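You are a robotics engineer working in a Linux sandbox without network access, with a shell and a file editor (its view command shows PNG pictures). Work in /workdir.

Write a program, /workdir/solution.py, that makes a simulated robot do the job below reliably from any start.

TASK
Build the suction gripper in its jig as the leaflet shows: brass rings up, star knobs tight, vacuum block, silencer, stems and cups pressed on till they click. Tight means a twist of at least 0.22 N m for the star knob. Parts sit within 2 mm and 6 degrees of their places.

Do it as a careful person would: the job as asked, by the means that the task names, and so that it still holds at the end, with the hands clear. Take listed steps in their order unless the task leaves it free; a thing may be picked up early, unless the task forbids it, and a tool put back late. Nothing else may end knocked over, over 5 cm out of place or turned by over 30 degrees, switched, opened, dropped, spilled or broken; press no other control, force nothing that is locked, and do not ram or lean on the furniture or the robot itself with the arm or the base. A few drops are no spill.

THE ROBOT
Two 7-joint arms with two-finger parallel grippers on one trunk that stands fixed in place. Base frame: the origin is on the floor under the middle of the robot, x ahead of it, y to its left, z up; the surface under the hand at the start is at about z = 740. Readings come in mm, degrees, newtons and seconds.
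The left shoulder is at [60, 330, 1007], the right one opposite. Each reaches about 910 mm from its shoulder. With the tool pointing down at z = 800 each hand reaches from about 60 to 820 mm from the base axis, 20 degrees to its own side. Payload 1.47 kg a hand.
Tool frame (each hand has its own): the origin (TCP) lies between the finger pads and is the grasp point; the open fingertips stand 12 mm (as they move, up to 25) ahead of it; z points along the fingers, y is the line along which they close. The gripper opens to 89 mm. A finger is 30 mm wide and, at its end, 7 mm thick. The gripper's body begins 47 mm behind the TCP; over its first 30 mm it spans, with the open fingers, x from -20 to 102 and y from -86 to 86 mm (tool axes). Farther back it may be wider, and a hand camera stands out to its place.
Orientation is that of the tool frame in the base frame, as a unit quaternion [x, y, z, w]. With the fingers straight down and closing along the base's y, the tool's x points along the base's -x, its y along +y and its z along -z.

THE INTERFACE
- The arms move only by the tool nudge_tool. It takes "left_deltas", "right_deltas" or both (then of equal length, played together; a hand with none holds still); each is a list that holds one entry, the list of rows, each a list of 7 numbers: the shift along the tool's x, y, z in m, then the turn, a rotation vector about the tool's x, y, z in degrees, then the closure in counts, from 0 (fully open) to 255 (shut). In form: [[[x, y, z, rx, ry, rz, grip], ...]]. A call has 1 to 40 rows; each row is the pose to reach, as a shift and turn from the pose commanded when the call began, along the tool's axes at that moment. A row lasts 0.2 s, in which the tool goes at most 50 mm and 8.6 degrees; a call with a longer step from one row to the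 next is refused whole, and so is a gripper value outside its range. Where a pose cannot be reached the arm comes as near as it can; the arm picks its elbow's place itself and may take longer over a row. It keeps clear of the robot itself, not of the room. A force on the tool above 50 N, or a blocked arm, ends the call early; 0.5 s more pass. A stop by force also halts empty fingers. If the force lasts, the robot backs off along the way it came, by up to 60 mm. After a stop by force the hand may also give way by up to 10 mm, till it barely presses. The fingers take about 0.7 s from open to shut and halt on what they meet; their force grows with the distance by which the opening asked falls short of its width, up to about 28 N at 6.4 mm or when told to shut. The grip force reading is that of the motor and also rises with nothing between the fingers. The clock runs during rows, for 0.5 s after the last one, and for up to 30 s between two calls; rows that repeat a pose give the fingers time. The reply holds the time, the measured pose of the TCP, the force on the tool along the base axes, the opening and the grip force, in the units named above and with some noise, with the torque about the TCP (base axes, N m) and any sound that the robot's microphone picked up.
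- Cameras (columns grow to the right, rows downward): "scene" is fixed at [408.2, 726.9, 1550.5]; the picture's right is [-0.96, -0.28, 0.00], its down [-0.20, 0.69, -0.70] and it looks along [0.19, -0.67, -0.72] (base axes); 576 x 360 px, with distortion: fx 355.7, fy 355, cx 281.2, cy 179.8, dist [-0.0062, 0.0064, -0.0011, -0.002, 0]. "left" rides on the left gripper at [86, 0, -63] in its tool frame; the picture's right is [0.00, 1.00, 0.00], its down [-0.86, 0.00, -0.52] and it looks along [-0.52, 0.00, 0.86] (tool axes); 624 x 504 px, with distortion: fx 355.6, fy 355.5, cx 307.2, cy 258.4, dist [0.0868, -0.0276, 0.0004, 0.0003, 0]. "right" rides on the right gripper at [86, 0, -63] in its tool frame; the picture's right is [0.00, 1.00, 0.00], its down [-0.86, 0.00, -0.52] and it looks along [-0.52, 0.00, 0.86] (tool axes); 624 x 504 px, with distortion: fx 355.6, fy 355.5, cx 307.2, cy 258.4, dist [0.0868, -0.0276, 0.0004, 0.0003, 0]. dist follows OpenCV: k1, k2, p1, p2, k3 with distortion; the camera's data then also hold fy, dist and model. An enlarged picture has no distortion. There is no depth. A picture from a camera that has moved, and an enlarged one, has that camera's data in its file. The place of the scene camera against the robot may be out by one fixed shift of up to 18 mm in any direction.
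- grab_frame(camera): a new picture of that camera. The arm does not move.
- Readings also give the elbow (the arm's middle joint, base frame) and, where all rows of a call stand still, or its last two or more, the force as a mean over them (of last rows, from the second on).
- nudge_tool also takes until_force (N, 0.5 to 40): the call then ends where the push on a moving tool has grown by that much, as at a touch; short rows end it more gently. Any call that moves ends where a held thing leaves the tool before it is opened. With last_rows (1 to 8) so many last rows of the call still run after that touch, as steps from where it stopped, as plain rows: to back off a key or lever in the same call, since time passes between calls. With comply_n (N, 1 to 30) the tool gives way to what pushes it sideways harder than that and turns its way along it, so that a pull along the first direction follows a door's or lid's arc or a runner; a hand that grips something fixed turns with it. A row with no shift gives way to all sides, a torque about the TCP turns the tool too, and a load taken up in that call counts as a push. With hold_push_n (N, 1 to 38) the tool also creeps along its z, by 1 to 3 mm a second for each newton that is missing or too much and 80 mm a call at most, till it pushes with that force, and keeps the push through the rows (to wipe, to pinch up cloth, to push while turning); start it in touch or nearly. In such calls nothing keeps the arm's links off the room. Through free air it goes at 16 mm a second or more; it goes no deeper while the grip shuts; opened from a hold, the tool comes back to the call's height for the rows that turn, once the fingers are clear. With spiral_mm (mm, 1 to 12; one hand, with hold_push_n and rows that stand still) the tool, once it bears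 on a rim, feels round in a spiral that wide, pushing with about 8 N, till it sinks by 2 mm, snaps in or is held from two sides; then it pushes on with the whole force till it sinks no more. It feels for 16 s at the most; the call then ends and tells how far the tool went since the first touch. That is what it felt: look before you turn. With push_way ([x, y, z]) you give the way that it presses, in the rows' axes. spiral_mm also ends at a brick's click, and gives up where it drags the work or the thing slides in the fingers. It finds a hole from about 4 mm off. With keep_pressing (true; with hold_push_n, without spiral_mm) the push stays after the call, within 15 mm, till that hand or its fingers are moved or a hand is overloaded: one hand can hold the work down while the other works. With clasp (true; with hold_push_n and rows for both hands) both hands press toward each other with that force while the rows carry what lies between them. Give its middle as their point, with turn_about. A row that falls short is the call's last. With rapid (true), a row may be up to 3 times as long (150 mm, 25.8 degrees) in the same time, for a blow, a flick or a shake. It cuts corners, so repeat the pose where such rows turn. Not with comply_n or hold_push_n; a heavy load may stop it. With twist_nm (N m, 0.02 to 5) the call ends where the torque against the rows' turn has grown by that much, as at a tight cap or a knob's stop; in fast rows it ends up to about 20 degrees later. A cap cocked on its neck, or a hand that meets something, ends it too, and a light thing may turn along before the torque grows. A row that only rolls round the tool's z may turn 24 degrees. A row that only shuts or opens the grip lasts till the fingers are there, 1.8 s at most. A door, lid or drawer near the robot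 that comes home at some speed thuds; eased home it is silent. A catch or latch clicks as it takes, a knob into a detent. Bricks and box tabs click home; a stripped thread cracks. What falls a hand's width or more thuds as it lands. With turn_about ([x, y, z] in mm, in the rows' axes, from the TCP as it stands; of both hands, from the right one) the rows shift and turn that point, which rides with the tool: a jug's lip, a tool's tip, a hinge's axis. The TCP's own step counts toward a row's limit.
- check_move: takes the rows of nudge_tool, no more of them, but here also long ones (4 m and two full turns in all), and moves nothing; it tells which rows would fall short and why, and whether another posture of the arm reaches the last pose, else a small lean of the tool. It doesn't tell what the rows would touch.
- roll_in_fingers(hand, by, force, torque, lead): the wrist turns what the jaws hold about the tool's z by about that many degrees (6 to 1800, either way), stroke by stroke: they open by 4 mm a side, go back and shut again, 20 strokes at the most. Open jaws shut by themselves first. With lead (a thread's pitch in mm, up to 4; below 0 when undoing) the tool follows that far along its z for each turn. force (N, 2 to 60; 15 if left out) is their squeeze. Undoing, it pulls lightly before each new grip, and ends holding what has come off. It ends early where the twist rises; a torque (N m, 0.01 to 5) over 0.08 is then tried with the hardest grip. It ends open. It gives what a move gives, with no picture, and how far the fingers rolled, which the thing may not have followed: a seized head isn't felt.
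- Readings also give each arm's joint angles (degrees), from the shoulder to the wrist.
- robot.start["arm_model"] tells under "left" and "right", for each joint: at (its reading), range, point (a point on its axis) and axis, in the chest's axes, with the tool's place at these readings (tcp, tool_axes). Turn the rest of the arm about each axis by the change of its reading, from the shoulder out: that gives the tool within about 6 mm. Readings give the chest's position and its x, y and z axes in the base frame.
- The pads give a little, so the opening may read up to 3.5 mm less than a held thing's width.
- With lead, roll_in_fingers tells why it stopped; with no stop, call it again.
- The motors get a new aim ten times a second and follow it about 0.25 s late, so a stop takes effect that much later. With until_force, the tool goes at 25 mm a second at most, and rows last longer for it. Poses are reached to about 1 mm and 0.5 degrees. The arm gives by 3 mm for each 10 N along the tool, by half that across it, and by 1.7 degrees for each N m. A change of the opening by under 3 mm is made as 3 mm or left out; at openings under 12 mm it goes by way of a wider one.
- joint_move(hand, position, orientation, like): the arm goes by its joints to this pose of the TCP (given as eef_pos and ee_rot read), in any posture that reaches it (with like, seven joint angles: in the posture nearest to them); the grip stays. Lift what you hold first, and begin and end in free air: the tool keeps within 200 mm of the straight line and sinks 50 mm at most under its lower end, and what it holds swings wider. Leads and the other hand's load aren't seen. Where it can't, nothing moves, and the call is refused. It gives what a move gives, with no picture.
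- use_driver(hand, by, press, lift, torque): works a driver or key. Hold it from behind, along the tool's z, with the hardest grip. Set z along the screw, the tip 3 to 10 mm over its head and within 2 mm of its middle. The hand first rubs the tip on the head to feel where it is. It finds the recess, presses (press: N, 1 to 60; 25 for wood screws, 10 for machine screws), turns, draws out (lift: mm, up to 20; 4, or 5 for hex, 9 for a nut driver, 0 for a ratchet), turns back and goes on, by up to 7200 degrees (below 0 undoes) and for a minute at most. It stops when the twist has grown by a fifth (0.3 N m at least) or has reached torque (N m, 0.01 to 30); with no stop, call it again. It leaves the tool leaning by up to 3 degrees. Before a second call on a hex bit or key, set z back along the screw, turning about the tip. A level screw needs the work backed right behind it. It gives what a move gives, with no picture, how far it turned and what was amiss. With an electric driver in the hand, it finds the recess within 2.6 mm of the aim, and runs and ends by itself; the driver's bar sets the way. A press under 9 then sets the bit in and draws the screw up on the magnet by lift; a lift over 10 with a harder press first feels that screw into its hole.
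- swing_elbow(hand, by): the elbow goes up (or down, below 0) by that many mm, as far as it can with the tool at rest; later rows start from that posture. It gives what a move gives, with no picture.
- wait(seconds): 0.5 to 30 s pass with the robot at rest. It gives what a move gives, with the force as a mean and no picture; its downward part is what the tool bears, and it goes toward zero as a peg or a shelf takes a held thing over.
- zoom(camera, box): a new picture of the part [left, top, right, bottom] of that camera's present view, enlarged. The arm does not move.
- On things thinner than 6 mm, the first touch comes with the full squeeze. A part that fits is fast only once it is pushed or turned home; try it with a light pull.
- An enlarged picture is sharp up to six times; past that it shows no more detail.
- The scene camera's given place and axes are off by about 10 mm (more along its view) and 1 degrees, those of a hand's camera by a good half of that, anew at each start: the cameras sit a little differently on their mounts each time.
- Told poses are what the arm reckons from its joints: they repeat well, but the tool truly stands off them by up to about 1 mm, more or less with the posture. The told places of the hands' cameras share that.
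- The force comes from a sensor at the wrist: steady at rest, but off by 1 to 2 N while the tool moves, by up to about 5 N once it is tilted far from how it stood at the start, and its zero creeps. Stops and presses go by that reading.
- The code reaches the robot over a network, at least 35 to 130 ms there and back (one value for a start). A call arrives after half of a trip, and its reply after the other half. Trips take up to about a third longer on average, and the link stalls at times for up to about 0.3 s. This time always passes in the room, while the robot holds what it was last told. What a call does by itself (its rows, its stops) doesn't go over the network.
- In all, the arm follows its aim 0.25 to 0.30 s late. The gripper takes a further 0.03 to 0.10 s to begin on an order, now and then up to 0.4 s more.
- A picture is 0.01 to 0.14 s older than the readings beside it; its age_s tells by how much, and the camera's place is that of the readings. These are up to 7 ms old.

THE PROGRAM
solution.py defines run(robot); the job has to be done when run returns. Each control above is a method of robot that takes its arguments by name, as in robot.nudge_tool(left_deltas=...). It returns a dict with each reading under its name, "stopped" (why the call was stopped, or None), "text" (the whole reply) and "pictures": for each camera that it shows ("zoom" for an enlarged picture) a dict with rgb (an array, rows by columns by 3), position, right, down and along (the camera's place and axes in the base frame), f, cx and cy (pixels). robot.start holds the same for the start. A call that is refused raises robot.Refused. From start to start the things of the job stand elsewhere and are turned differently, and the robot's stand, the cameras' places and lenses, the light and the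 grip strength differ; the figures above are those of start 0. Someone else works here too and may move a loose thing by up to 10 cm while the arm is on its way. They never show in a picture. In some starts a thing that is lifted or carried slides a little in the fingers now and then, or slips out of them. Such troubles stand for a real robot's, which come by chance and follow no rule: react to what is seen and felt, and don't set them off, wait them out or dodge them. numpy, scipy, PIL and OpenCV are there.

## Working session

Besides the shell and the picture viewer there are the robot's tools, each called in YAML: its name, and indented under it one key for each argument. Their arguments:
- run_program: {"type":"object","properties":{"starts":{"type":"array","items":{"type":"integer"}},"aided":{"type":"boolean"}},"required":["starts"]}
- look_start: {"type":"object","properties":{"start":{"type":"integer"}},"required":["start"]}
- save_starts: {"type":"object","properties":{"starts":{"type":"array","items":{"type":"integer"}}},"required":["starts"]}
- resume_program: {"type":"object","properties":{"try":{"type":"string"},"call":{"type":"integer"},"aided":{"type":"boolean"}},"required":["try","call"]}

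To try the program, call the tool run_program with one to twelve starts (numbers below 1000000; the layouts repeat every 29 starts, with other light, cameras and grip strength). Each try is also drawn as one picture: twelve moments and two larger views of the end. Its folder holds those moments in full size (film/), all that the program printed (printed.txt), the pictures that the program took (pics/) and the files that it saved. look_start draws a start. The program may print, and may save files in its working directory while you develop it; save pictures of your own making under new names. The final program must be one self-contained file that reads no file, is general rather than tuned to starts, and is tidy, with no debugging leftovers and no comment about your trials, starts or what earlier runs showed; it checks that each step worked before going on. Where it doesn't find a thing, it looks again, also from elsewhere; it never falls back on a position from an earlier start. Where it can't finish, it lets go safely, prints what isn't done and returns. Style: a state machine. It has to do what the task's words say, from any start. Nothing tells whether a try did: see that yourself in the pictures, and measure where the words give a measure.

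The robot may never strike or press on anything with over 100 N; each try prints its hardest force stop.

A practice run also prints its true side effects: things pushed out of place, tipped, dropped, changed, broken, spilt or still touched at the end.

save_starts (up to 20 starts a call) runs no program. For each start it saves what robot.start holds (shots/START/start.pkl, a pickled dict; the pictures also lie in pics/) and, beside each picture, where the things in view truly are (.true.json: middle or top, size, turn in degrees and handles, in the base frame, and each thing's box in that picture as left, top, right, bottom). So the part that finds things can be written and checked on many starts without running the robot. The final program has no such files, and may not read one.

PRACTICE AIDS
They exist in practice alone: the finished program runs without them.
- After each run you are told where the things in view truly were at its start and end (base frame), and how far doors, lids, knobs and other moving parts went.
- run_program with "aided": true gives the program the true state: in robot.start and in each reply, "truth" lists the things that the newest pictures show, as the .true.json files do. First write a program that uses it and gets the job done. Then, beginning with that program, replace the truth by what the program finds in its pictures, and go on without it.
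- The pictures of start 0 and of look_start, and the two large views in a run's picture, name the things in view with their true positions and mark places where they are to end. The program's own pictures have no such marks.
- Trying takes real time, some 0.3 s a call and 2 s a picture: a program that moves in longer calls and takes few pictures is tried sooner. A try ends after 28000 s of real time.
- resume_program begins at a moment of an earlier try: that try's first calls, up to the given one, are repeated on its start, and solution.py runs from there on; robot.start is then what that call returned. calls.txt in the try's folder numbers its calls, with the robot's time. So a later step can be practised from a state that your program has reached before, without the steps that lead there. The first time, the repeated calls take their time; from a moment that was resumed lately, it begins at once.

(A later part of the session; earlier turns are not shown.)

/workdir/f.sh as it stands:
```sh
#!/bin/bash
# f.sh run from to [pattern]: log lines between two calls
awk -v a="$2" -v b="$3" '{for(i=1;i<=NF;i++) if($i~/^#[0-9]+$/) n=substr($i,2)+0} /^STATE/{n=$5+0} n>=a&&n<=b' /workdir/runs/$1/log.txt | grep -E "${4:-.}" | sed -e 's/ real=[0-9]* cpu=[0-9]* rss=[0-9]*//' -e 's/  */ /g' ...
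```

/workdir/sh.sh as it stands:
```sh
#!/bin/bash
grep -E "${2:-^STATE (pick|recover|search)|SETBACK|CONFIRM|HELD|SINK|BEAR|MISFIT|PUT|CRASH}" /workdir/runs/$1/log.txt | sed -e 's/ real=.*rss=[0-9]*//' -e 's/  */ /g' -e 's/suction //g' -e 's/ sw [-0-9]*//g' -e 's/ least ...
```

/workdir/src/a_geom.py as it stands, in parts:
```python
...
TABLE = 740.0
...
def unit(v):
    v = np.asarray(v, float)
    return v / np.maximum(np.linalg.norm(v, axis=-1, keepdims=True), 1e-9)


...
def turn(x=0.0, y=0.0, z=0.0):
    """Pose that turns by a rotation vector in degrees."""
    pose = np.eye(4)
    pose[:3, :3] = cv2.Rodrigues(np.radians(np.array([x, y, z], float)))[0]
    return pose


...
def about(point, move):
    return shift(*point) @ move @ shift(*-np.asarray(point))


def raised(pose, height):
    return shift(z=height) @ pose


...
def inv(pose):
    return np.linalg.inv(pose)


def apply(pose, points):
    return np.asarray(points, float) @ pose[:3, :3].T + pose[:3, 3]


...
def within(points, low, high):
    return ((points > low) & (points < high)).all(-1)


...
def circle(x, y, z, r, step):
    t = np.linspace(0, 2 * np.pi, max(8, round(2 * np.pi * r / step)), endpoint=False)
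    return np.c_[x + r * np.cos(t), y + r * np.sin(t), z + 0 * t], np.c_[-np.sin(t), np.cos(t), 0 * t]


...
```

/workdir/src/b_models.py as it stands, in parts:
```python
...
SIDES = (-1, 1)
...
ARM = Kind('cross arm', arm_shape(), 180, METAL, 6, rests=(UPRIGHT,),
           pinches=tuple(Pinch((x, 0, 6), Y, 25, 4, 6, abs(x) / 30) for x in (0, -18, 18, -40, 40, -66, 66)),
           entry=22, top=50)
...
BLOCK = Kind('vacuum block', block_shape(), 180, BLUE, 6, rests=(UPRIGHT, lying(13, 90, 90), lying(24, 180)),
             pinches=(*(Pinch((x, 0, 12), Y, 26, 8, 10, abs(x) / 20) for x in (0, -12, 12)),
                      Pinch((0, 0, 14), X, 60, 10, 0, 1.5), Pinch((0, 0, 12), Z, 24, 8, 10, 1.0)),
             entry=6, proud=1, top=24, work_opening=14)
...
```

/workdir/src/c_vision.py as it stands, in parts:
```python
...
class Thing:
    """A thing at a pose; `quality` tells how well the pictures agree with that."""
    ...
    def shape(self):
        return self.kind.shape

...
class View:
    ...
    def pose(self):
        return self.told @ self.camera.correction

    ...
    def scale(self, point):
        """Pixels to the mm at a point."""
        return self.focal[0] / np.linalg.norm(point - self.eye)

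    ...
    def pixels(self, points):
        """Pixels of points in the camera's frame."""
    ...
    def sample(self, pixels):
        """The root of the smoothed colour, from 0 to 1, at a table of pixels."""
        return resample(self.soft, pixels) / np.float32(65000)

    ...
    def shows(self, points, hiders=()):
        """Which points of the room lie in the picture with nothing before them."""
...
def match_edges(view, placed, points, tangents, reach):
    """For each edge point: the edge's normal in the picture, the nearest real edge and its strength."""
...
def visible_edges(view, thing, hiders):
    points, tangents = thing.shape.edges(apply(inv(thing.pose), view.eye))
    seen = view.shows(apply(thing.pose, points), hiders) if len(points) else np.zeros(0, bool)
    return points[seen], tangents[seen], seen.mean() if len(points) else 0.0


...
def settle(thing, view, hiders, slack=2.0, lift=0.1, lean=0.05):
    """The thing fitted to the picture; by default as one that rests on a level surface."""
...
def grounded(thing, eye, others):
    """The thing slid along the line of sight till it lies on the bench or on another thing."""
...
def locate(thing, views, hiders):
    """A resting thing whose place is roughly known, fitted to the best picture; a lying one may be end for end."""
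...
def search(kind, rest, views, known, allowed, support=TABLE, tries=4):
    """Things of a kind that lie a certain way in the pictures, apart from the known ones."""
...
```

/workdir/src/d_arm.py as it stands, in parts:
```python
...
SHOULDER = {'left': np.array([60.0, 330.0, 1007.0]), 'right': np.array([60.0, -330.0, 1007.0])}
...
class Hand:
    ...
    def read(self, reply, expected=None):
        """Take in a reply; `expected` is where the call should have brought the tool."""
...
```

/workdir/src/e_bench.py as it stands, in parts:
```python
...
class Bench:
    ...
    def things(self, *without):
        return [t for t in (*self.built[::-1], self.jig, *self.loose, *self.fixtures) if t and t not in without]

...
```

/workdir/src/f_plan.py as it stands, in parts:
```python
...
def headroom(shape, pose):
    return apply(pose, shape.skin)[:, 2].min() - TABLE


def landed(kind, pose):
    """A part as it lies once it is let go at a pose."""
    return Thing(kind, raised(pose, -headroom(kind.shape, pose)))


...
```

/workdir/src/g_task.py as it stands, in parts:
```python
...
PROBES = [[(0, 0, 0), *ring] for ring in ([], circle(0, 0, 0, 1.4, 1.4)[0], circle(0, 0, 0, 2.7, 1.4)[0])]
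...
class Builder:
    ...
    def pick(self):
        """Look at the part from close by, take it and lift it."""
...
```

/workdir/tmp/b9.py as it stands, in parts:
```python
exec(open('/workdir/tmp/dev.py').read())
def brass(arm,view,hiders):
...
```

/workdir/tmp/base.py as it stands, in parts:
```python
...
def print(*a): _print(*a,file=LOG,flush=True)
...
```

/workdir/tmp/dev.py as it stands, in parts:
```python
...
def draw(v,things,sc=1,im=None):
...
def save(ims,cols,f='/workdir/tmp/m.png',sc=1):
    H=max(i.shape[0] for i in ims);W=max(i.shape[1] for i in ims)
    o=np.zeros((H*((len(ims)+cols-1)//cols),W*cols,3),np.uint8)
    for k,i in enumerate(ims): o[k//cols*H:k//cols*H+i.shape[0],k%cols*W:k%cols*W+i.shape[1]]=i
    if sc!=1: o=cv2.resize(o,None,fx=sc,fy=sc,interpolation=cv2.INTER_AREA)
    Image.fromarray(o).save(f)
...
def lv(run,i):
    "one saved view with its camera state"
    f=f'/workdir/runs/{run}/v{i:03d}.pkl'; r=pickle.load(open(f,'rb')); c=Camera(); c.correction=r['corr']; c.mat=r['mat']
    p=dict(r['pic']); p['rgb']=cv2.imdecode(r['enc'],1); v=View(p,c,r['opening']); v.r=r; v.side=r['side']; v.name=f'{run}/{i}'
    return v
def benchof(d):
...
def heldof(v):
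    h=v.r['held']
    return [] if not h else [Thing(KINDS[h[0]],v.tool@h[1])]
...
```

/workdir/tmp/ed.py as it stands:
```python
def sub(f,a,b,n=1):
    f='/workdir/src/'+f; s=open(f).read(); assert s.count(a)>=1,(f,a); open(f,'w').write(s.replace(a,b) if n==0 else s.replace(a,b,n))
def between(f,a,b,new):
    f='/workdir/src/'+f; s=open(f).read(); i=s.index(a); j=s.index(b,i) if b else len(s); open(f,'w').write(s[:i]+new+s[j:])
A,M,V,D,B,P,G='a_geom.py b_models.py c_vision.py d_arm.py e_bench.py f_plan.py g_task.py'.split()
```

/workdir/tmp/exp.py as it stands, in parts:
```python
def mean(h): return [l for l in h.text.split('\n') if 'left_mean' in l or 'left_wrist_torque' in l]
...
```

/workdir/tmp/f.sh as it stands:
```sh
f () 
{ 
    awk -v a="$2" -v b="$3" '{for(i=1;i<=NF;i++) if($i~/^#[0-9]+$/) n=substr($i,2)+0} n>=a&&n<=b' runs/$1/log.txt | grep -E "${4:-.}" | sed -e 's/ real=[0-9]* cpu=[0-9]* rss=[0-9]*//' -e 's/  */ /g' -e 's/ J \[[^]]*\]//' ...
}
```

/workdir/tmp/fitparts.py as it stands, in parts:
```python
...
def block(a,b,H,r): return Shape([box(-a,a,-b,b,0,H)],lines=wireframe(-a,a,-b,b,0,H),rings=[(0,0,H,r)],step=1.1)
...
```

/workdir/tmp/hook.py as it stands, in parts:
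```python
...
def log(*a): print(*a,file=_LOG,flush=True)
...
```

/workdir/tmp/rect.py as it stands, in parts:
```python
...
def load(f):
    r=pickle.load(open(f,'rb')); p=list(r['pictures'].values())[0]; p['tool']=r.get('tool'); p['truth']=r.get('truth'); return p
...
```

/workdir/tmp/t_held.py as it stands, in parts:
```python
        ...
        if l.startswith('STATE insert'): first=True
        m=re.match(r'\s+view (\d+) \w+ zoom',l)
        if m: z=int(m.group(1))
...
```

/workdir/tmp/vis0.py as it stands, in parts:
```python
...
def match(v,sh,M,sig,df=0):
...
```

```bash
cd /workdir && ./dg.sh 036 | cut -c1-420
```

```text
036_start29 finish t=1267.3 call 687 real=1992 cpu=130 rss=380 
   ev T:knob@62 T:stem@427
   h 0.3 -0.1 -1.1 0.2 -0.5 X-0.0 XXXXXX-0.8 -1.3 -0.7 -0.8 -1.7 0.2 -1.0 XXXXXX-0.0 X0.0  | N 18 23 12 21 20 28 26 17 19 30
036_start30 finish t=1239.2 call 667 real=1997 cpu=133 rss=378 
   ev T:silencer@63
   h -0.2 -1.3 -1.2 0.6 0.6 0.1 XXXXXX1.1 -0.8 -0.5 -0.8 -1.4 -0.1 -0.2 -0.2 XXXXXX3.3  | N 18 26 18 16 15 20 31 28 32 s10! 30
036_start31 finish t=1232.0 call 620 real=1951 cpu=128 rss=394 
   ev T:stem@64 [stem@317 EMPTY] S@327
   h 0.0 0.3 0.3 0.2 0.5 0.2 -0.2 -0.8 -0.7 0.1 -0.7 0.1 0.5 -0.4 -0.0  | N 26 24 22 22 18 27 24 17 26 17
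036_start32 finish t=1547.5 call 1004 real=2499 cpu=147 rss=386 
   ev [block@175 EMPTY] S@185 [block@201 the part does not go into its seat] [block@298 the part does not go into its seat] [block@398 the part does not go into its seat] [block@501 the part does not go into its seat] [block@598 the part does not go into its seat] [block@701 the part does not go into its seat] [block@801 the part does not go into its seat] [block@901 the part does not go into its seat] CAPPED CAPPED
   h -0.3 0.2 -0.7 -0.1 -0.7 XXXXXXXXXXXXXXXXXXXXXXXXXXXXXXXXXXXXXXXXXXXXXXXXXXXXXXXXXXXXXXXXXXXXXXXXXXXXXXXXXXXXXXXXXXXXXXXXXXXXXXXXXXXXXXXXXXXXXXXXXXXXXXXXXXXXXXXXXXXXXXXXXXXXXXXXXXXXXXXXXXXXXXXXXXXXXXXXXXXXXXXX | N 
036_start33 finish t=1246.6 call 643 real=1989 cpu=137 rss=386 
   ev {main beam: 1} gone@42 T:stem@407
   h 0.7 -1.2 -1.1 -0.0 0.8 -0.1 -0.2 -1.0 -0.3 -1.0 -0.8 -0.4 0.5 X0.6 XXXXXX1.0  | N 29 13 23 18 27 13 13 19 26 19
036_start34 finish t=1253.4 call 662 real=1998 cpu=124 rss=379 
   ev T:stem@62 [stem@62 EMPTY] S@72
   h 0.1 -0.2 -0.3 -0.7 -0.1 X-0.1 XXXXX0.7 -0.6 -0.3 -1.3 -0.7 0.3 X0.2 X-0.5 -0.1  | N 20 22 16 24 27 27 24 26 19 28
036_start35 finish t=1241.9 call 647 real=1912 cpu=127 rss=387 
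   ev T:stem@62 T:stem@78 T:stem@91
   h 0.4 -1.0 -1.7 0.5 0.2 -0.3 -0.5 -0.7 -0.1 -0.4 1.1 -0.7 0.3 0.1 0.3  | N 21 23 15 21 24 17 19 20 34 31
```

```bash
cd /workdir && W=150 ./sh.sh 036_start32 '^STATE (pick|recover|search)|SETBACK|HELD|MISFIT|DRIFT' | head -70
```

```text
STATE search t=46.9 call 42 
STATE pick t=46.9 call 42 main beam r at [439. -62. 769.] q 0.91 tilt 0 w 25/37 cost 0.0 -> seat [ 621. -101. 754.] tilt 0 op 37 cost 0.1
 HELD main beam shift [ 0.3 0.4 -0.3] turn [-0.1 -0.1 0.1] q 0.93 
 DRIFT [0.26, -0.4, 0.71, -0.16, -0.22, -0.05] q 0.96 beam 
 DRIFT [-0.48, -0.58, 0.14, 0.02, 0.02, -0.08] q 0.93 beam 
 MISFIT main beam [0.1 0. 0. 0.4]
STATE pick t=105.3 call 63 cross arm r at [532. -35. 746.] q 0.95 tilt 10 w 25/37 cost 1.4 -> seat [ 622. -185. 790.] tilt 10 op 37 cost 0.4
 HELD cross arm shift [ 0. 0.4 -0.6] turn [ 0.1 -0.2 0.1] q 0.99 
 DRIFT [-0.77, -0.17, 0.56, 0.14, 0.13, -0.1] q 0.92 beam [ 0.2 -0.1 0. 0. -0. 0.4]
 DRIFT [-0.42, -0.16, 0.5, 0.24, -0.08, -0.1] q 0.93 beam [ 0.1 -0. 0. 0. -0. 0.3]
 MISFIT cross arm [0.5 0. 0. 0.3]
STATE pick t=134.1 call 84 cross arm l at [725. 300. 746.] q 0.81 tilt 0 w 25/37 cost 0.0 -> seat [620. -15. 790.] tilt 0 op 37 cost 1.0
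 HELD cross arm shift [ 0.3 -0.1 -0. ] turn [-0.2 -0. -0.1] q 0.97 
 DRIFT [0.03, 0.38, 0.52, 0.04, 0.1, 0.13] q 0.86 beam [ 0.1 -0.1 0. 0. -0. 0.3]
 DRIFT [0.22, 0.4, -0.49, -0.09, -0.03, 0.03] q 0.94 beam [ 0.1 -0.1 0. 0. -0. 0.2]
 MISFIT cross arm [0.8 0. 0. 0.3]
STATE pick t=171.9 call 105 star knob l at [766. 22. 751.] q 0.87 tilt 20 w 38/50 cost 1.0 -> seat [ 622. -185. 809.] tilt 20 op 50 cost 0.0
 HELD star knob shift [ 0.3 -0.1 -0.2] turn [ 0.1 -0.4 -0.2] q 1.00 
 DRIFT [-0.6, -0.19, 0.44, 0.12, 0.14, 0.2] q 0.94 beam [ 0.2 -0.1 0. 0. -0. 0.2]
 DRIFT [-0.81, -0.36, 1.07, 0.28, -0.14, 0.14] q 0.83 beam [ 0.2 -0.3 0. 0. -0. 0.1]
 MISFIT star knob [0.1 7.3 0. 0. ]
 DRIFT [-1.24, -0.33, 0.35, -0.08, -0.15, 0.19] q 0.63 beam [-0. -0. 0. 0. -0. 0.2]
 MISFIT star knob [ 0.3 -0. 0. 0. ]
STATE pick t=377.4 call 140 star knob l at [521. 336. 751.] q 0.94 tilt 0 w 38/50 cost 0.0 -> seat [621. -16. 809.] tilt 0 op 50 cost 0.0
 HELD star knob shift [-0.3 0. -1.6] turn [ 0.2 -0.4 -8.7] q 0.99 
 DRIFT [0.41, -0.08, 0.55, 0.01, 0.11, 0.03] q 0.93 beam [-0.1 0.1 0. 0. -0. 0.2]
 DRIFT [0.15, 0.4, 0.3, -0.19, 0.22, -0.34] q 0.80 beam [ 0.2 0.2 0. 0. -0. 0.3]
 MISFIT star knob [0.2 7.3 0. 0. ]
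 DRIFT [0.4, 0.23, -0.38, -0.02, 0.19, 0.19] q 0.95 beam [ 0.1 0.1 0. 0. -0. 0.3]
 MISFIT star knob [0.1 0. 0. 0. ]
STATE pick t=583.9 call 175 vacuum block r at [ 611. -546. 752.] q 0.71 tilt 0 w 26/38 cost 0.0 -> seat [ 621. -100. 791.] tilt 0 op 38 cost 0.1
SETBACK Setback('the fingers did not close on the part as they should')
STATE recover t=595.9 call 183 Setback('the fingers did not close on the part as they should')
STATE search t=598.6 call 185 
STATE pick t=603.7 call 189 vacuum block r at [ 544. -584. 758.] q 0.82 tilt 9 w 60/72 cost 2.4 -> seat [ 621. -100. 791.] tilt 81 op 72 cost 1.9
STATE pick t=610.8 call 193 vacuum block r at [ 543. -583. 753.] q 0.81 tilt 10 w 60/72 cost 2.9 -> seat [ 621. -100. 791.] tilt 82 op 72 cost 2.2
 HELD vacuum block shift [-0.7 0.2 1.4] turn [0.3 0.2 0.3] q 0.64 
 DRIFT [-0.47, -0.33, -0.88, 0.12, 0.11, 0.21] q 0.00 beam [ 0.1 0.1 0. 0. -0. 0.4]
 HELD vacuum block shift [-0.1 -0. 0.1] turn [ 0.1 -0. 0.1] q 0.64 
 DRIFT [-0.42, 0.01, -0.85, 0.15, 0.14, 0.16] q 0.55 beam [ 0.2 0.2 0. 0. -0. 0.3]
 HELD vacuum block shift [-0. -0. -0.] turn [ 0.1 -0.5 0.2] q 0.64 
 DRIFT [-0.51, -0.05, -1.03, 0.14, 0.15, -0.1] q 0.50 beam [-0.2 0.2 0. 0. -0. 0.3]
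SETBACK Setback('the part does not go into its seat')
STATE recover t=708.1 call 282 Setback('the part does not go into its seat')
STATE pick t=721.7 call 290 vacuum block r at [482. -88. 753.] q 0.00 tilt 10 w 60/72 cost 2.8 -> seat [ 621. -101. 791.] tilt 80 op 72 cost 2.8
 HELD vacuum block shift [-1.8 0. 7.5] turn [ 1.7 -2.7 -1.5] q 0.71 
 DRIFT [-0.58, 0.23, -0.9, 0.16, 0.14, -0.18] q 0.67 beam [-0.3 0.2 0. 0. -0. 0.3]
 HELD vacuum block shift [-0.9 -0.3 0.7] turn [-0.1 -0.2 -0.2] q 0.68 
 DRIFT [-0.49, 0.02, -1.09, 0.18, 0.08, -0.22] q 0.75 beam [ 0.1 0.2 0. 0. -0. 0.3]
 HELD vacuum block shift [-0.3 -0.1 0.2] turn [ 0.1 -0.1 0.1] q 0.67 
 DRIFT [-0.26, 0.21, -1.18, 0.18, 0.07, -0.25] q 0.00 beam [-0.3 0.2 0. 0. -0. 0.3]
 HELD vacuum block shift [ 0.1 -0. -0.1] turn [-0. 0. -0.1] q 0.66 
 DRIFT [-0.32, 0.52, -1.06, 0.19, 0.1, -0.25] q 0.00 beam [-0.5 0.2 0. 0. -0. 0.4]
SETBACK Setback('the part does not go into its seat')
STATE recover t=827.2 call 382 Setback('the part does not go into its seat')
STATE pick t=841.2 call 390 vacuum block r at [482. -88. 753.] q 0.00 tilt 10 w 60/72 cost 2.8 -> seat [ 621. -101. 791.] tilt 80 op 72 cost 4.8
 HELD vacuum block shift [-0.6 0.4 -0.5] turn [ 0.1 -7.2 0.1] q 0.71 
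 DRIFT [-0.59, 0.38, -0.72, 0.19, 0.14, -0.31] q 0.55 beam [-0.6 0.2 0. 0. -0. 0.4]
 HELD vacuum block shift [-0.8 -0. 2.2] turn [0. 4.8 0.1] q 0.70 
 DRIFT [-0.42, 0.35, -1.13, 0.17, 0.13, -0.28] q 0.00 beam [-0.5 0.2 0. 0. -0. 0.4]
 HELD vacuum block shift [ 0.1 -0.1 0. ] turn [0. 0.1 0. ] q 0.69 
 DRIFT [-0.28, 0.59, -1.05, 0.21, 0.1, -0.34] q 0.60 beam [-0.2 0.1 0. 0. -0. 0.4]
 HELD vacuum block shift [ 0.1 0.1 -0.1] turn [ 0.1 -0.1 0.1] q 0.69 
 DRIFT [-0.51, 0.37, -0.95, 0.19, 0.1, -0.38] q 0.60 beam [-0.5 0.2 0. 0. -0. 0.4]
 HELD vacuum block shift [ 0. -0. -0.] turn [ 0. -0.3 0.1] q 0.69 
 DRIFT [-0.31, 0.3, -0.97, 0.17, 0.1, -0.4] q 0.56 beam [-0.5 0.2 0. 0. -0. 0.5]
SETBACK Setback('the part does not go into its seat')
STATE recover t=942.0 call 485 Setback('the part does not go into its seat')
STATE pick t=955.7 call 493 vacuum block r at [482. -88. 753.] q 0.00 tilt 10 w 60/72 cost 2.8 -> seat [ 621. -101. 791.] tilt 80 op 72 cost 6.8
 HELD vacuum block shift [-0.9 0.5 1.2] turn [ 0.1 -2. 0.5] q 0.65 
```

```bash
cd /workdir && ./f.sh 036_start32 175 215 | cut -c1-150 | head -70; python3 - <<'P'
exec(open('tmp/dev.py').read())
import re
L=open('runs/036_start32/log.txt').read()
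i=L.index('call 175'); v=[int(x) for x in re.findall(r'view (\d+)',L[i:])][:14]
print(v)
ims=[]
for k in (1,3,5,7,8,9):
    w=lv('036_start32',v[k]); ims.append(draw(w,heldof(w)) if k==9 else w.rgb)
save(ims,3,sc=0.75)
P
```

```text
STATE choose t=583.9 call 175 
STATE pick t=583.9 call 175 vacuum block r at [ 611. -546. 752.] q 0.71 tilt 0 w 26/38 sw 0 cost 0.0 least 1.0 -> seat [ 621. -100. 791.] tilt 0 op 38
 587.0 #176 l drive [ 339.1 560.3 1051.8] err [0.1 0.3 0.2] F [ 0.3 -0.1 0.3] op 52.1 
 589.2 #177 r drive [ 611.7 -544.7 837.3] err [ 0.5 0.9 -1.3] F [-0.8 0.5 0.1] op 52.1 
 590.3 #178 r move_fingers [ 611. -545.6 838.5] err [-0.3 -0.3 0.3] F [-0.5 0.1 0.1] op 38.0 
 view 62 right 
 view 63 right zoom
 CONFIRM vacuum block q 1.00 moved 1.1 
 591.6 #181 r grasp [ 611.8 -545.8 823.5] err [-0.4 0.3 -0. ] F [-0.6 0.3 0.1] op 38.0 
 594.5 #182 r grasp [ 612.3 -546.1 768.9] err [ 0.1 -0. 0.4] F [-0.7 0.2 0.3] op 38.0 
 595.9 #183 r move_fingers [ 612.3 -546. 768.9] err [0.1 0.1 0.3] F [-0.7 0.2 0.2] op 0.0 
SETBACK Setback('the fingers did not close on the part as they should')
STATE recover t=595.9 call 183 Setback('the fingers did not close on the part as they should')
 597.0 #184 r move_fingers [ 612.3 -546.1 768.9] err [ 0. -0. 0.2] F [-0.5 0.3 0.3] op 12.2 
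 598.6 #185 r recover [ 612.3 -545.8 808.8] err [0. 0.3 0.1] F [-0.8 0.1 0.2] op 12.2 
STATE search t=598.6 call 185 
 603.7 #186 r drive [ 611.1 -504.7 1001.6] err [-0.1 -0.2 0. ] F [ 0.2 -0.1 0.4] op 12.2 
 view 64 right 
 view 65 right zoom
 CONFIRM suction cup q 0.66 moved 0.1 
 view 66 right zoom
 FOUND {} knob:0.99 knob:0.95 arm:0.98 arm:0.89 beam:0.97 jig:0.85 cup:0.80 cup:0.78 cup:0.76 cup:0.66 stem:0.78 stem:0.72 stem:0.72 stem:0.66 ncer:0.
STATE choose t=603.7 call 189 
STATE pick t=603.7 call 189 vacuum block r at [ 544. -584. 758.] q 0.82 tilt 9 w 60/72 sw -15 cost 2.4 least 1.0 -> seat [ 621. -100. 791.] tilt 81 op
 609.4 #190 r drive [ 529.3 -573. 836.2] err [-0.3 -0.2 -0.3] F [-0.4 0.3 0.4] op 12.2 
 610.8 #191 r move_fingers [ 529.6 -572.9 836.3] err [ 0.1 -0.1 -0.1] F [-0.4 0.4 0.3] op 71.4 
 view 67 right 
 view 68 right zoom
 CONFIRM vacuum block q 0.81 moved 4.5 
STATE choose t=610.8 call 193 
STATE pick t=610.8 call 193 vacuum block r at [ 543. -583. 753.] q 0.81 tilt 10 w 60/72 sw -15 cost 2.9 least 1.0 -> seat [ 621. -100. 791.] tilt 82 o
 613.7 #194 r drive [ 515.4 -583. 833.2] err [ 0.2 -0.1 -0.4] F [-0.6 0.2 0. ] op 71.4 
 614.7 #195 r move_fingers [ 515.3 -583.1 833.2] err [ 0.1 -0.1 -0.3] F [-0.5 0.4 -0.1] op 71.4 
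 view 69 right 
 view 70 right zoom
 CONFIRM vacuum block q 0.76 moved 0.5 
 616.4 #198 r grasp [ 516.7 -583.2 818.9] err [-0.6 -0.1 0.3] F [-0.5 0.6 0. ] op 71.8 
 619.6 #199 r grasp [ 526.8 -583. 765.1] err [-0.1 0.4 0.7] F [-0.6 0.4 -0.1] op 71.4 
 621.7 #200 r move_fingers [ 526.8 -583.3 765.1] err [-0.1 0. 0.5] F [-0.9 0.2 2.5] op 60.0 
 623.3 #201 r pick [ 526.8 -582.9 819.6] err [-0.1 0.4 -0.1] F [-0.6 0.4 -0.7] op 60.0 
STATE insert t=623.3 call 201 
 624.5 #202 r drive [ 526.9 -582.4 889.2] err [-0.1 0.5 -0.1] F [-0.6 0.6 -1. ] op 60.0 
 628.6 #203 r drive [609.6 -99.7 949.2] err [0.2 0.6 0. ] F [ 0.3 0.7 -1.8] op 60.0 
 629.6 #204 r drive [ 608.6 -100.6 879.1] err [-0.6 -0.2 -0.6] F [ 0.4 0.5 -1.8] op 60.0 
 631.0 #205 r insert [ 609.5 -100.1 845.2] err [ 0.3 0.3 -0.5] F [ 0.5 0.7 -1.6] op 60.0 
 view 71 right 
 view 72 right zoom
 HELD vacuum block shift [-0.7 0.2 1.4] turn [0.3 0.2 0.3] q 0.64 
 DRIFT [-0.47, -0.33, -0.88, 0.12, 0.11, 0.21] q 0.00 beam [ 0.1 0.1 0. 0. -0. 0.4]
 633.5 #208 r sinks_in [ 606.8 -100.8 828.4] err [ 0.1 -0.3 1.5] F [-0.1 0.3 1.3] op 60.0 
 634.6 #209 r sinks_in [ 606.7 -100.8 828.3] err [-0. -0.3 10.9] F [ 0.3 0.5 -0.2] op 60.0: TOUCH
 635.5 #210 r sinks_in [ 606.7 -100.6 828.4] err [-0. -0.1 1.5] F [-0.2 0.3 1.7] op 60.0 
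 SINK vacuum block False [-0. -0.1]
 636.7 #211 r insert [ 606.6 -100.7 845.4] err [-0.1 -0.2 -0.5] F [ 0.5 0.5 -1.9] op 60.0 
 view 73 right 
 view 74 right zoom
 HELD vacuum block shift [-0.1 -0. 0.1] turn [ 0.1 -0. 0.1] q 0.64 
 DRIFT [-0.42, 0.01, -0.85, 0.15, 0.14, 0.16] q 0.55 beam [ 0.2 0.2 0. 0. -0. 0.3]
 639.1 #214 r sinks_in [ 606.8 -100.1 827.8] err [-0.1 0.5 0.8] F [-0.5 0.5 1.5] op 60.0 
 640.4 #215 r sinks_in [606.9 -99.9 827.9] err [ 0. 0.7 10.4] F [ 0.3 0.8 -0.5] op 60.0: TOUCH
[62, 63, 64, 65, 66, 67, 68, 69, 70, 71, 72, 73, 74, 75]
```

View /workdir/tmp/m.png

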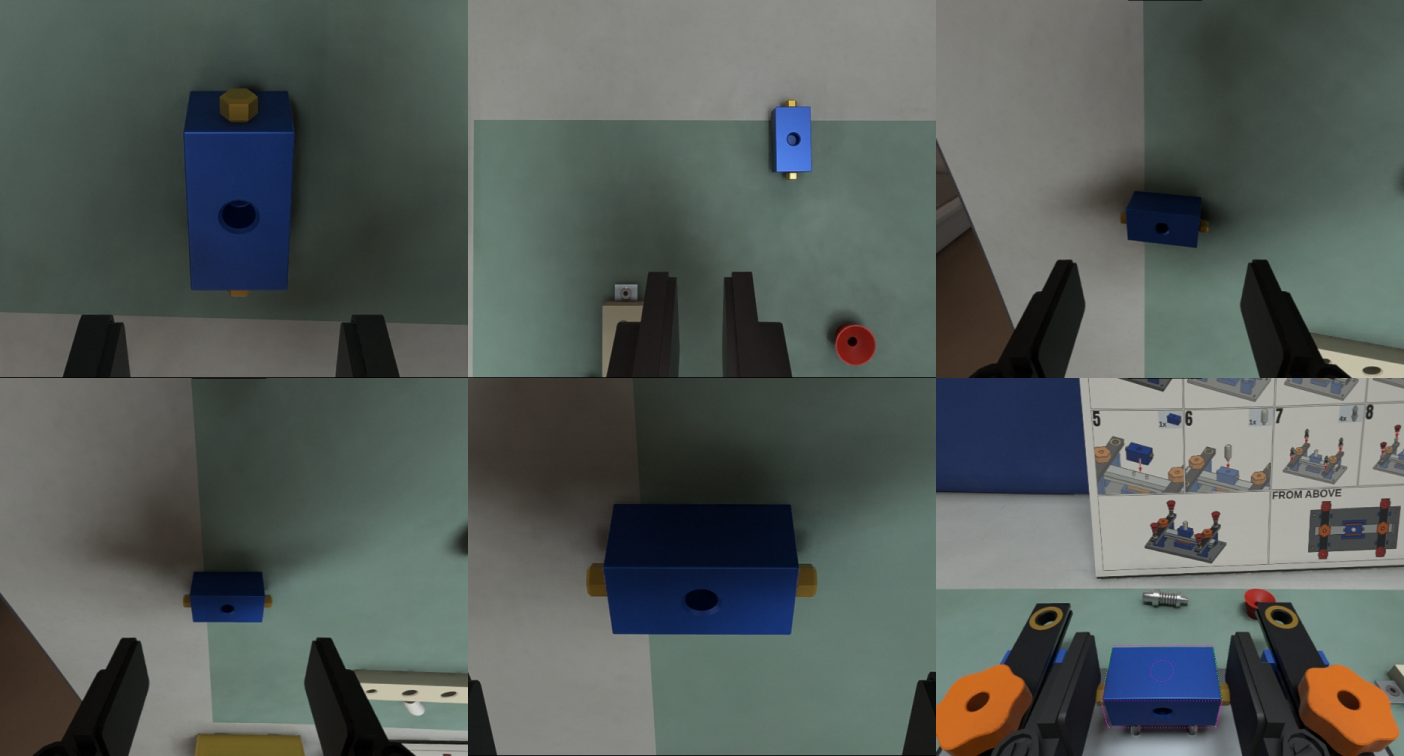

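```bash
cd /workdir && cat > tmp/b1.py <<'P'
exec(open('tmp/dev.py').read())
w=lv('036_start32',66); B=benchof(w.r['bench'])
for rest in BLOCK.rests:
    for t in search(BLOCK,rest,[w],B.things(),B.holds,TABLE,3): print('rest',rest[2,2].round(),t.centre,t.pose[2,:3].round(2),'q %.2f'%t.quality)
for i in (68,70):
    w=lv('036_start32',i); B=benchof(w.r['bench']); t=[t for t in B.loose if t.kind is BLOCK][0]
    for a in (0,90,180,270):
        s=Thing(BLOCK,t.pose@about(BLOCK.shape.centre,turn(x=a))); s=Thing(BLOCK,raised(s.pose,-headroom(s.shape,s.pose)))
        s=settle(s,w,B.things(t)); print(i,a,s.centre,s.pose[2,:3].round(2),'q %.2f'%s.quality)
P
python3 tmp/b1.py
cat > tmp/b2.py <<'P'
exec(open('tmp/dev.py').read())
import re
probes=[p for ring in PROBES for p in ring]
rows=[]
for d in sorted(glob.glob('runs/02[69]_*')+glob.glob('runs/036_*')):
    n=0
    for l in open(d+'/log.txt'):
        if l.startswith('STATE pick'): n=0; desc=l; view=None; first=None
        m=re.match(r'\s+view (\d+)',l)
        if m: view=int(m.group(1))
        if l.startswith('  HELD'): held=l
        if l.startswith('  SINK'):
            if 'True' in l and n>=2 and n<len(probes):
                r=pickle.load(open(f'{d}/v{view:03d}.pkl','rb')); R=r['pose'][:3,:3]; p=np.array(probes[n]); out=unit((r['pose'][:3,3]-SHOULDER[r['side']])*[1,1,0])
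                print(d[5:],l.split()[1:3][0 if 'silencer' in l else 1],r['side'][0],'n',n,'probe',p[:2].round(1),'tool',(R.T@p).round(1),'out %.1f'%(out@p),'toolz',R[:,2].round(1),'toolx',R[:,0].round(1),re.search(r'shift (\[.*?\])',held).group(1))
            n=0 if 'True' in l else n+1
P
python3 tmp/b2.py
```

```text
rest 1.0 [ 544.1  -583.64  751.96] [-0. -0.  1.] q 0.72
rest 1.0 [ 543.72 -562.88  752.  ] [-0. -0.  1.] q 0.22
rest 0.0 [ 543.97 -584.02  757.73] [0.15 0.98 0.15] q 0.82
rest 0.0 [ 543.5  -562.68  753.  ] [0. 1. 0.] q 0.12
rest 0.0 [ 532.99 -604.17  753.  ] [0. 1. 0.] q 0.14
rest -1.0 [ 544.1  -583.64  751.95] [ 0. -0. -1.] q 0.60
rest -1.0 [ 543.85 -569.91  752.  ] [ 0. -0. -1.] q 0.20
68 0 [ 541.54 -583.78  757.99] [0.15 0.98 0.15] q 0.27
68 90 [ 542.23 -583.68  757.07] [ 0.15  0.15 -0.98] q 0.28
68 180 [ 541.53 -583.75  757.98] [ 0.15 -0.98 -0.15] q 0.25
68 270 [ 542.23 -583.87  757.07] [ 0.15 -0.15  0.98] q 0.32
70 0 [ 542.68 -583.23  753.52] [ 0.01  1.   -0.04] q 0.71
70 90 [ 544.54 -583.5   752.33] [ 0.01 -0.04 -1.  ] q 0.68
70 180 [ 542.68 -583.23  753.52] [ 0.01 -1.    0.04] q 0.66
70 270 [ 544.56 -583.51  752.34] [0.01 0.04 1.  ] q 0.80
026_start12 silencer r n 5 probe [-1.  1.] tool [-0. -1. -1.] out -0.2 toolz [ 1. -0. -0.] toolx [ 0. -0.  1.] [ 0.4 -0.1 -0.3]
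026_start20 silencer r n 5 probe [-1.  1.] tool [-0. -1. -1.] out -0.2 toolz [ 1. -0. -0.] toolx [ 0. -0.  1.] [ 0.1  0.  -0.1]
026_start21 block r n 6 probe [-1.4  0. ] tool [ 0.  -1.4  0. ] out -1.2 toolz [-0. -0. -1.] toolx [-0.  1. -0.] [ 0.   0.  -0.1]
026_start22 silencer r n 5 probe [-1.  1.] tool [-0.  -0.7 -1.2] out -0.1 toolz [ 1.  -0.3  0. ] toolx [0. 0. 1.] [ 0.3  0.  -0.3]
026_start9 silencer r n 5 probe [-1.  1.] tool [-0.  -0.7 -1.2] out -0.2 toolz [ 1.  -0.3 -0. ] toolx [0. 0. 1.] [ 0.  -0.  -0.1]
026_start9 cup r n 7 probe [-1. -1.] tool [ 1.2  0.7 -0. ] out -1.4 toolz [ 0. -0. -1.] toolx [-0.3 -1.   0. ] [ 0.3  0.1 -0.3]
029_start23 cup r n 6 probe [-1.4  0. ] tool [-1.4  0.  -0.1] out -1.1 toolz [ 0. -0. -1.] toolx [ 1. -0.  0.] [ 0.2 -0.1 -0.2]
029_start25 silencer r n 7 probe [-1. -1.] tool [ 0.   1.2 -0.7] out -1.4 toolz [ 1.  -0.3 -0. ] toolx [ 0. -0.  1.] [ 0.3  0.  -0.1]
029_start27 silencer r n 6 probe [-1.4  0. ] tool [-0.   0.4 -1.4] out -1.1 toolz [ 1.  -0.3 -0. ] toolx [0. 0. 1.] [ 0.2 -0.  -0.1]
029_start41 silencer r n 6 probe [-1.4  0. ] tool [-0.   0.  -1.4] out -1.1 toolz [ 1. -0. -0.] toolx [ 0. -0.  1.] [ 0.2 -0.1 -0.2]
036_start29 silencer r n 6 probe [-1.4  0. ] tool [ 0.  -1.4 -0. ] out -1.2 toolz [ 0.   0.8 -0.5] toolx [-0.   0.5  0.8] [-0.1 -0.1  0.1]
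036_start29 cup r n 6 probe [-1.4  0. ] tool [0.7 1.2 0. ] out -1.3 toolz [-0. -0. -1.] toolx [-0.5 -0.9  0. ] [ 0.2 -0.  -0.3]
036_start30 silencer r n 6 probe [-1.4  0. ] tool [-0.   0.4 -1.4] out -1.0 toolz [ 1.  -0.3 -0. ] toolx [ 0. -0.  1.] [ 0.1 -0.1 -0.2]
036_start30 cup l n 6 probe [-1.4  0. ] tool [1.2 0.4 0.6] out -1.2 toolz [-0.4 -0.1 -0.9] toolx [-0.9 -0.2  0.4] [-0.2 -0.  -0.4]
036_start33 cup r n 6 probe [-1.4  0. ] tool [1.4 0.4 0. ] out -1.0 toolz [-0. -0. -1.] toolx [-1.  -0.3  0. ] [ 0.1 -0.  -0.3]
036_start34 silencer r n 5 probe [-1.  1.] tool [-0.  -0.7 -1.2] out -0.2 toolz [ 1.  -0.3 -0. ] toolx [ 0. -0.  1.] [ 0.  -0.  -0.1]
```

```bash
cd /workdir && python3 - <<'P'
exec(open('tmp/ed.py').read())
between(V,"def faced(thing, view, hiders):","def grounded(",'''def brass_up(arm, view, hiders):
    """A cross arm with its brass rings up or down, as the picture has it."""
    upright, warmth = arm.pose[2, 2] > 0, []
    for x in (70, 40):
        points = apply(arm.pose, np.vstack([circle(x * s, 0, 12 * upright, 9.2, 2.0)[0] for s in SIDES]))
        points = points[view.shows(points, hiders)]
        if len(points) < 15:
            return arm
        red, _, blue = view.sample(view.pixels(apply(inv(view.pose), points))[None])[0].T
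        warmth.append(np.median(red - blue))
    if (warmth[0] - warmth[1] > 0.06) == upright:
        return arm
    return Thing(ARM, arm.pose @ about(ARM.shape.centre, turn(x=180)), arm.quality)


def holes_shown(block, view, hiders):
    """From 1, if the picture has a block's holes where they should show, to -1 if it lacks them; 0 if none should."""
    points, tangents, _ = visible_edges(view, block, hiders)
    rim = within(points[:, :2], (-20, -6), (20, 6))
    if rim.sum() < 12 or abs(unit(view.eye - block.centre) @ block.pose[:3, 2]) < 0.3:
        return 0.0
    tolerance = 1.2 * view.scale(block.centre)
    _, _, offsets, weights = match_edges(view, inv(view.pose) @ block.pose, points[rim], tangents[rim], tolerance)
    return 2 * np.mean((np.abs(offsets) < tolerance) & (weights > 0)) - 1


def holes_placed(block, view, hiders):
    """A vacuum block, whose four long faces differ by little but their holes, on the face that these tell."""
    options = [block]
    for angle in (90, 180, 270):
        rolled = Thing(BLOCK, block.pose @ about(BLOCK.shape.centre, turn(x=angle)))
        rolled = settle(rolled, view, hiders, 2.0, 1.0, 5.0)
        options.append(settle(grounded(rolled, view.eye, hiders), view, hiders, 1.0, 0.1, 1.0))
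    return max(options, key=lambda t: t.quality + 0.4 * holes_shown(t, view, hiders) + 0.08 * (t is block))


def faced(thing, view, hiders):
    """A thing that looks much the same on another face, on the face that a close picture tells."""
    tell = {ARM: brass_up, BLOCK: holes_placed}.get(thing.kind)
    return tell(thing, view, hiders) if tell and thing.quality > 0.3 and view.scale(thing.centre) > 1.8 else thing


''')
P
cat > tmp/b3.py <<'P'
exec(open('tmp/dev.py').read())
import re
def lab(t): 
    z=t.pose[2,2]; return ('U' if z>.7 else 'D' if z<-.7 else 'S%+d'%np.sign(t.pose[1,2]+.3*t.pose[0,2]))+'%.2f/%.0f'%(t.quality,np.degrees(np.arccos(np.abs(t.pose[2,:3]).max())))
for d in sorted(glob.glob('runs/029_*')+glob.glob('runs/036_*')+glob.glob('runs/030_*')):
    L=open(d+'/log.txt').read(); seen=0
    for m in re.finditer(r'STATE pick[^\n]*vacuum block',L):
        seen+=1
        if seen>4: break
        i=int(re.findall(r'view (\d+)',L[m.end():m.end()+3000])[1]); w=lv(d[5:],i); B=benchof(w.r['bench']); t=[t for t in B.loose if t.kind is BLOCK][0]; o=B.things(t)
        t0=time.time(); r=locate(t,[w],o); out=[lab(r),'h%.1f'%holes_shown(r,w,o),'%.1fs'%(time.time()-t0),'|']
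        if r.quality>.45:
          for a in (90,180,270):
            s=landed(BLOCK,r.pose@about(BLOCK.shape.centre,turn(x=a))); s=locate(s,[w],o); out.append(lab(s)+' d%.1f'%np.linalg.norm(s.centre-r.centre))
        print(d[5:],i,lab(t),'->',*out,flush=True)
P
python3 tmp/b3.py; python3 tmp/b1.py | head -7
```

```text
029_start23 77 U0.74/0 -> U0.96/0 h0.7 0.3s | U0.97/0 d0.2 U0.96/0 d0.3 U0.96/0 d0.2
029_start24 65 U0.94/0 -> U0.98/0 h0.6 0.3s | U0.98/1 d0.2 U0.98/1 d0.2 U0.98/1 d0.2
029_start25 65 U0.76/0 -> U1.00/0 h1.0 0.3s | U1.00/0 d0.3 U1.00/0 d0.1 U1.00/0 d0.1
029_start26 63 U0.92/0 -> U1.00/0 h1.0 0.3s | U1.00/1 d0.3 U1.00/1 d0.4 U1.00/1 d0.3
029_start27 63 U0.92/0 -> U0.98/0 h0.8 0.3s | U0.89/3 d0.8 U0.98/1 d0.2 U0.89/3 d0.8
029_start28 68 U0.97/0 -> U0.99/0 h1.0 0.3s | S-10.73/25 d11.4 U1.00/1 d0.4 U0.99/1 d1.5
029_start41 68 U0.82/0 -> U1.00/0 h1.0 0.4s | U1.00/1 d0.2 U1.00/1 d0.3 U1.00/1 d0.3
030_start24 4 D0.99/0 -> D0.99/0 h0.7 0.4s | D0.99/0 d0.2 D0.99/0 d0.2 D0.99/0 d0.2
030_start24 6 S+10.00/0 -> S+10.98/0 h0.4 0.4s | S+10.98/1 d0.1 S+10.98/0 d0.0 S+10.98/1 d0.1
036_start29 65 U0.97/0 -> U1.00/0 h0.8 0.3s | U1.00/1 d0.3 U1.00/1 d0.3 U1.00/1 d0.3
036_start30 65 U0.95/0 -> U1.00/0 h1.0 0.3s | U1.00/0 d0.1 U1.00/0 d0.1 U1.00/0 d0.1
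036_start31 65 U0.99/0 -> U0.96/0 h1.0 0.3s | U0.96/1 d0.3 U0.96/1 d0.3 U0.96/1 d0.3
036_start32 63 U0.71/0 -> U1.00/0 h1.0 0.3s | U1.00/1 d0.4 U1.00/1 d0.3 U1.00/0 d0.1
036_start32 68 S-10.82/12 -> U0.98/1 h0.9 0.7s | U0.97/1 d0.0 U0.98/1 d0.0 U0.98/1 d0.0
036_start32 70 S-10.81/2 -> U0.99/0 h0.5 0.7s | U0.99/0 d0.0 U0.99/0 d0.0 U0.99/0 d0.0
036_start32 78 S+10.00/0 -> U1.00/0 h0.8 0.9s | U1.00/0 d0.0 U1.00/0 d0.0 U1.00/0 d0.0
036_start33 80 U0.91/0 -> U1.00/0 h0.9 0.3s | U0.98/2 d0.8 U1.00/1 d0.2 U0.98/2 d0.5
036_start34 68 U0.77/0 -> U1.00/0 h1.0 0.3s | U0.99/1 d0.1 U0.99/1 d0.1 U0.99/1 d0.1
036_start35 69 U0.83/0 -> U0.99/0 h0.8 0.3s | U0.99/0 d0.2 U0.99/0 d0.3 U0.99/0 d0.2
rest 1.0 [ 544.1  -583.64  751.96] [-0. -0.  1.] q 0.72
rest 1.0 [ 543.72 -562.88  752.  ] [-0. -0.  1.] q 0.22
rest 0.0 [ 543.18 -585.86  759.26] [ 0.27 -0.15  0.95] q 0.56
rest 0.0 [ 543.5  -562.68  753.  ] [0. 1. 0.] q 0.12
rest 0.0 [ 532.99 -604.17  753.  ] [0. 1. 0.] q 0.14
rest -1.0 [ 544.14 -583.74  752.05] [0.02 0.01 1.  ] q 0.77
rest -1.0 [ 543.85 -569.91  752.  ] [ 0. -0. -1.] q 0.20
```

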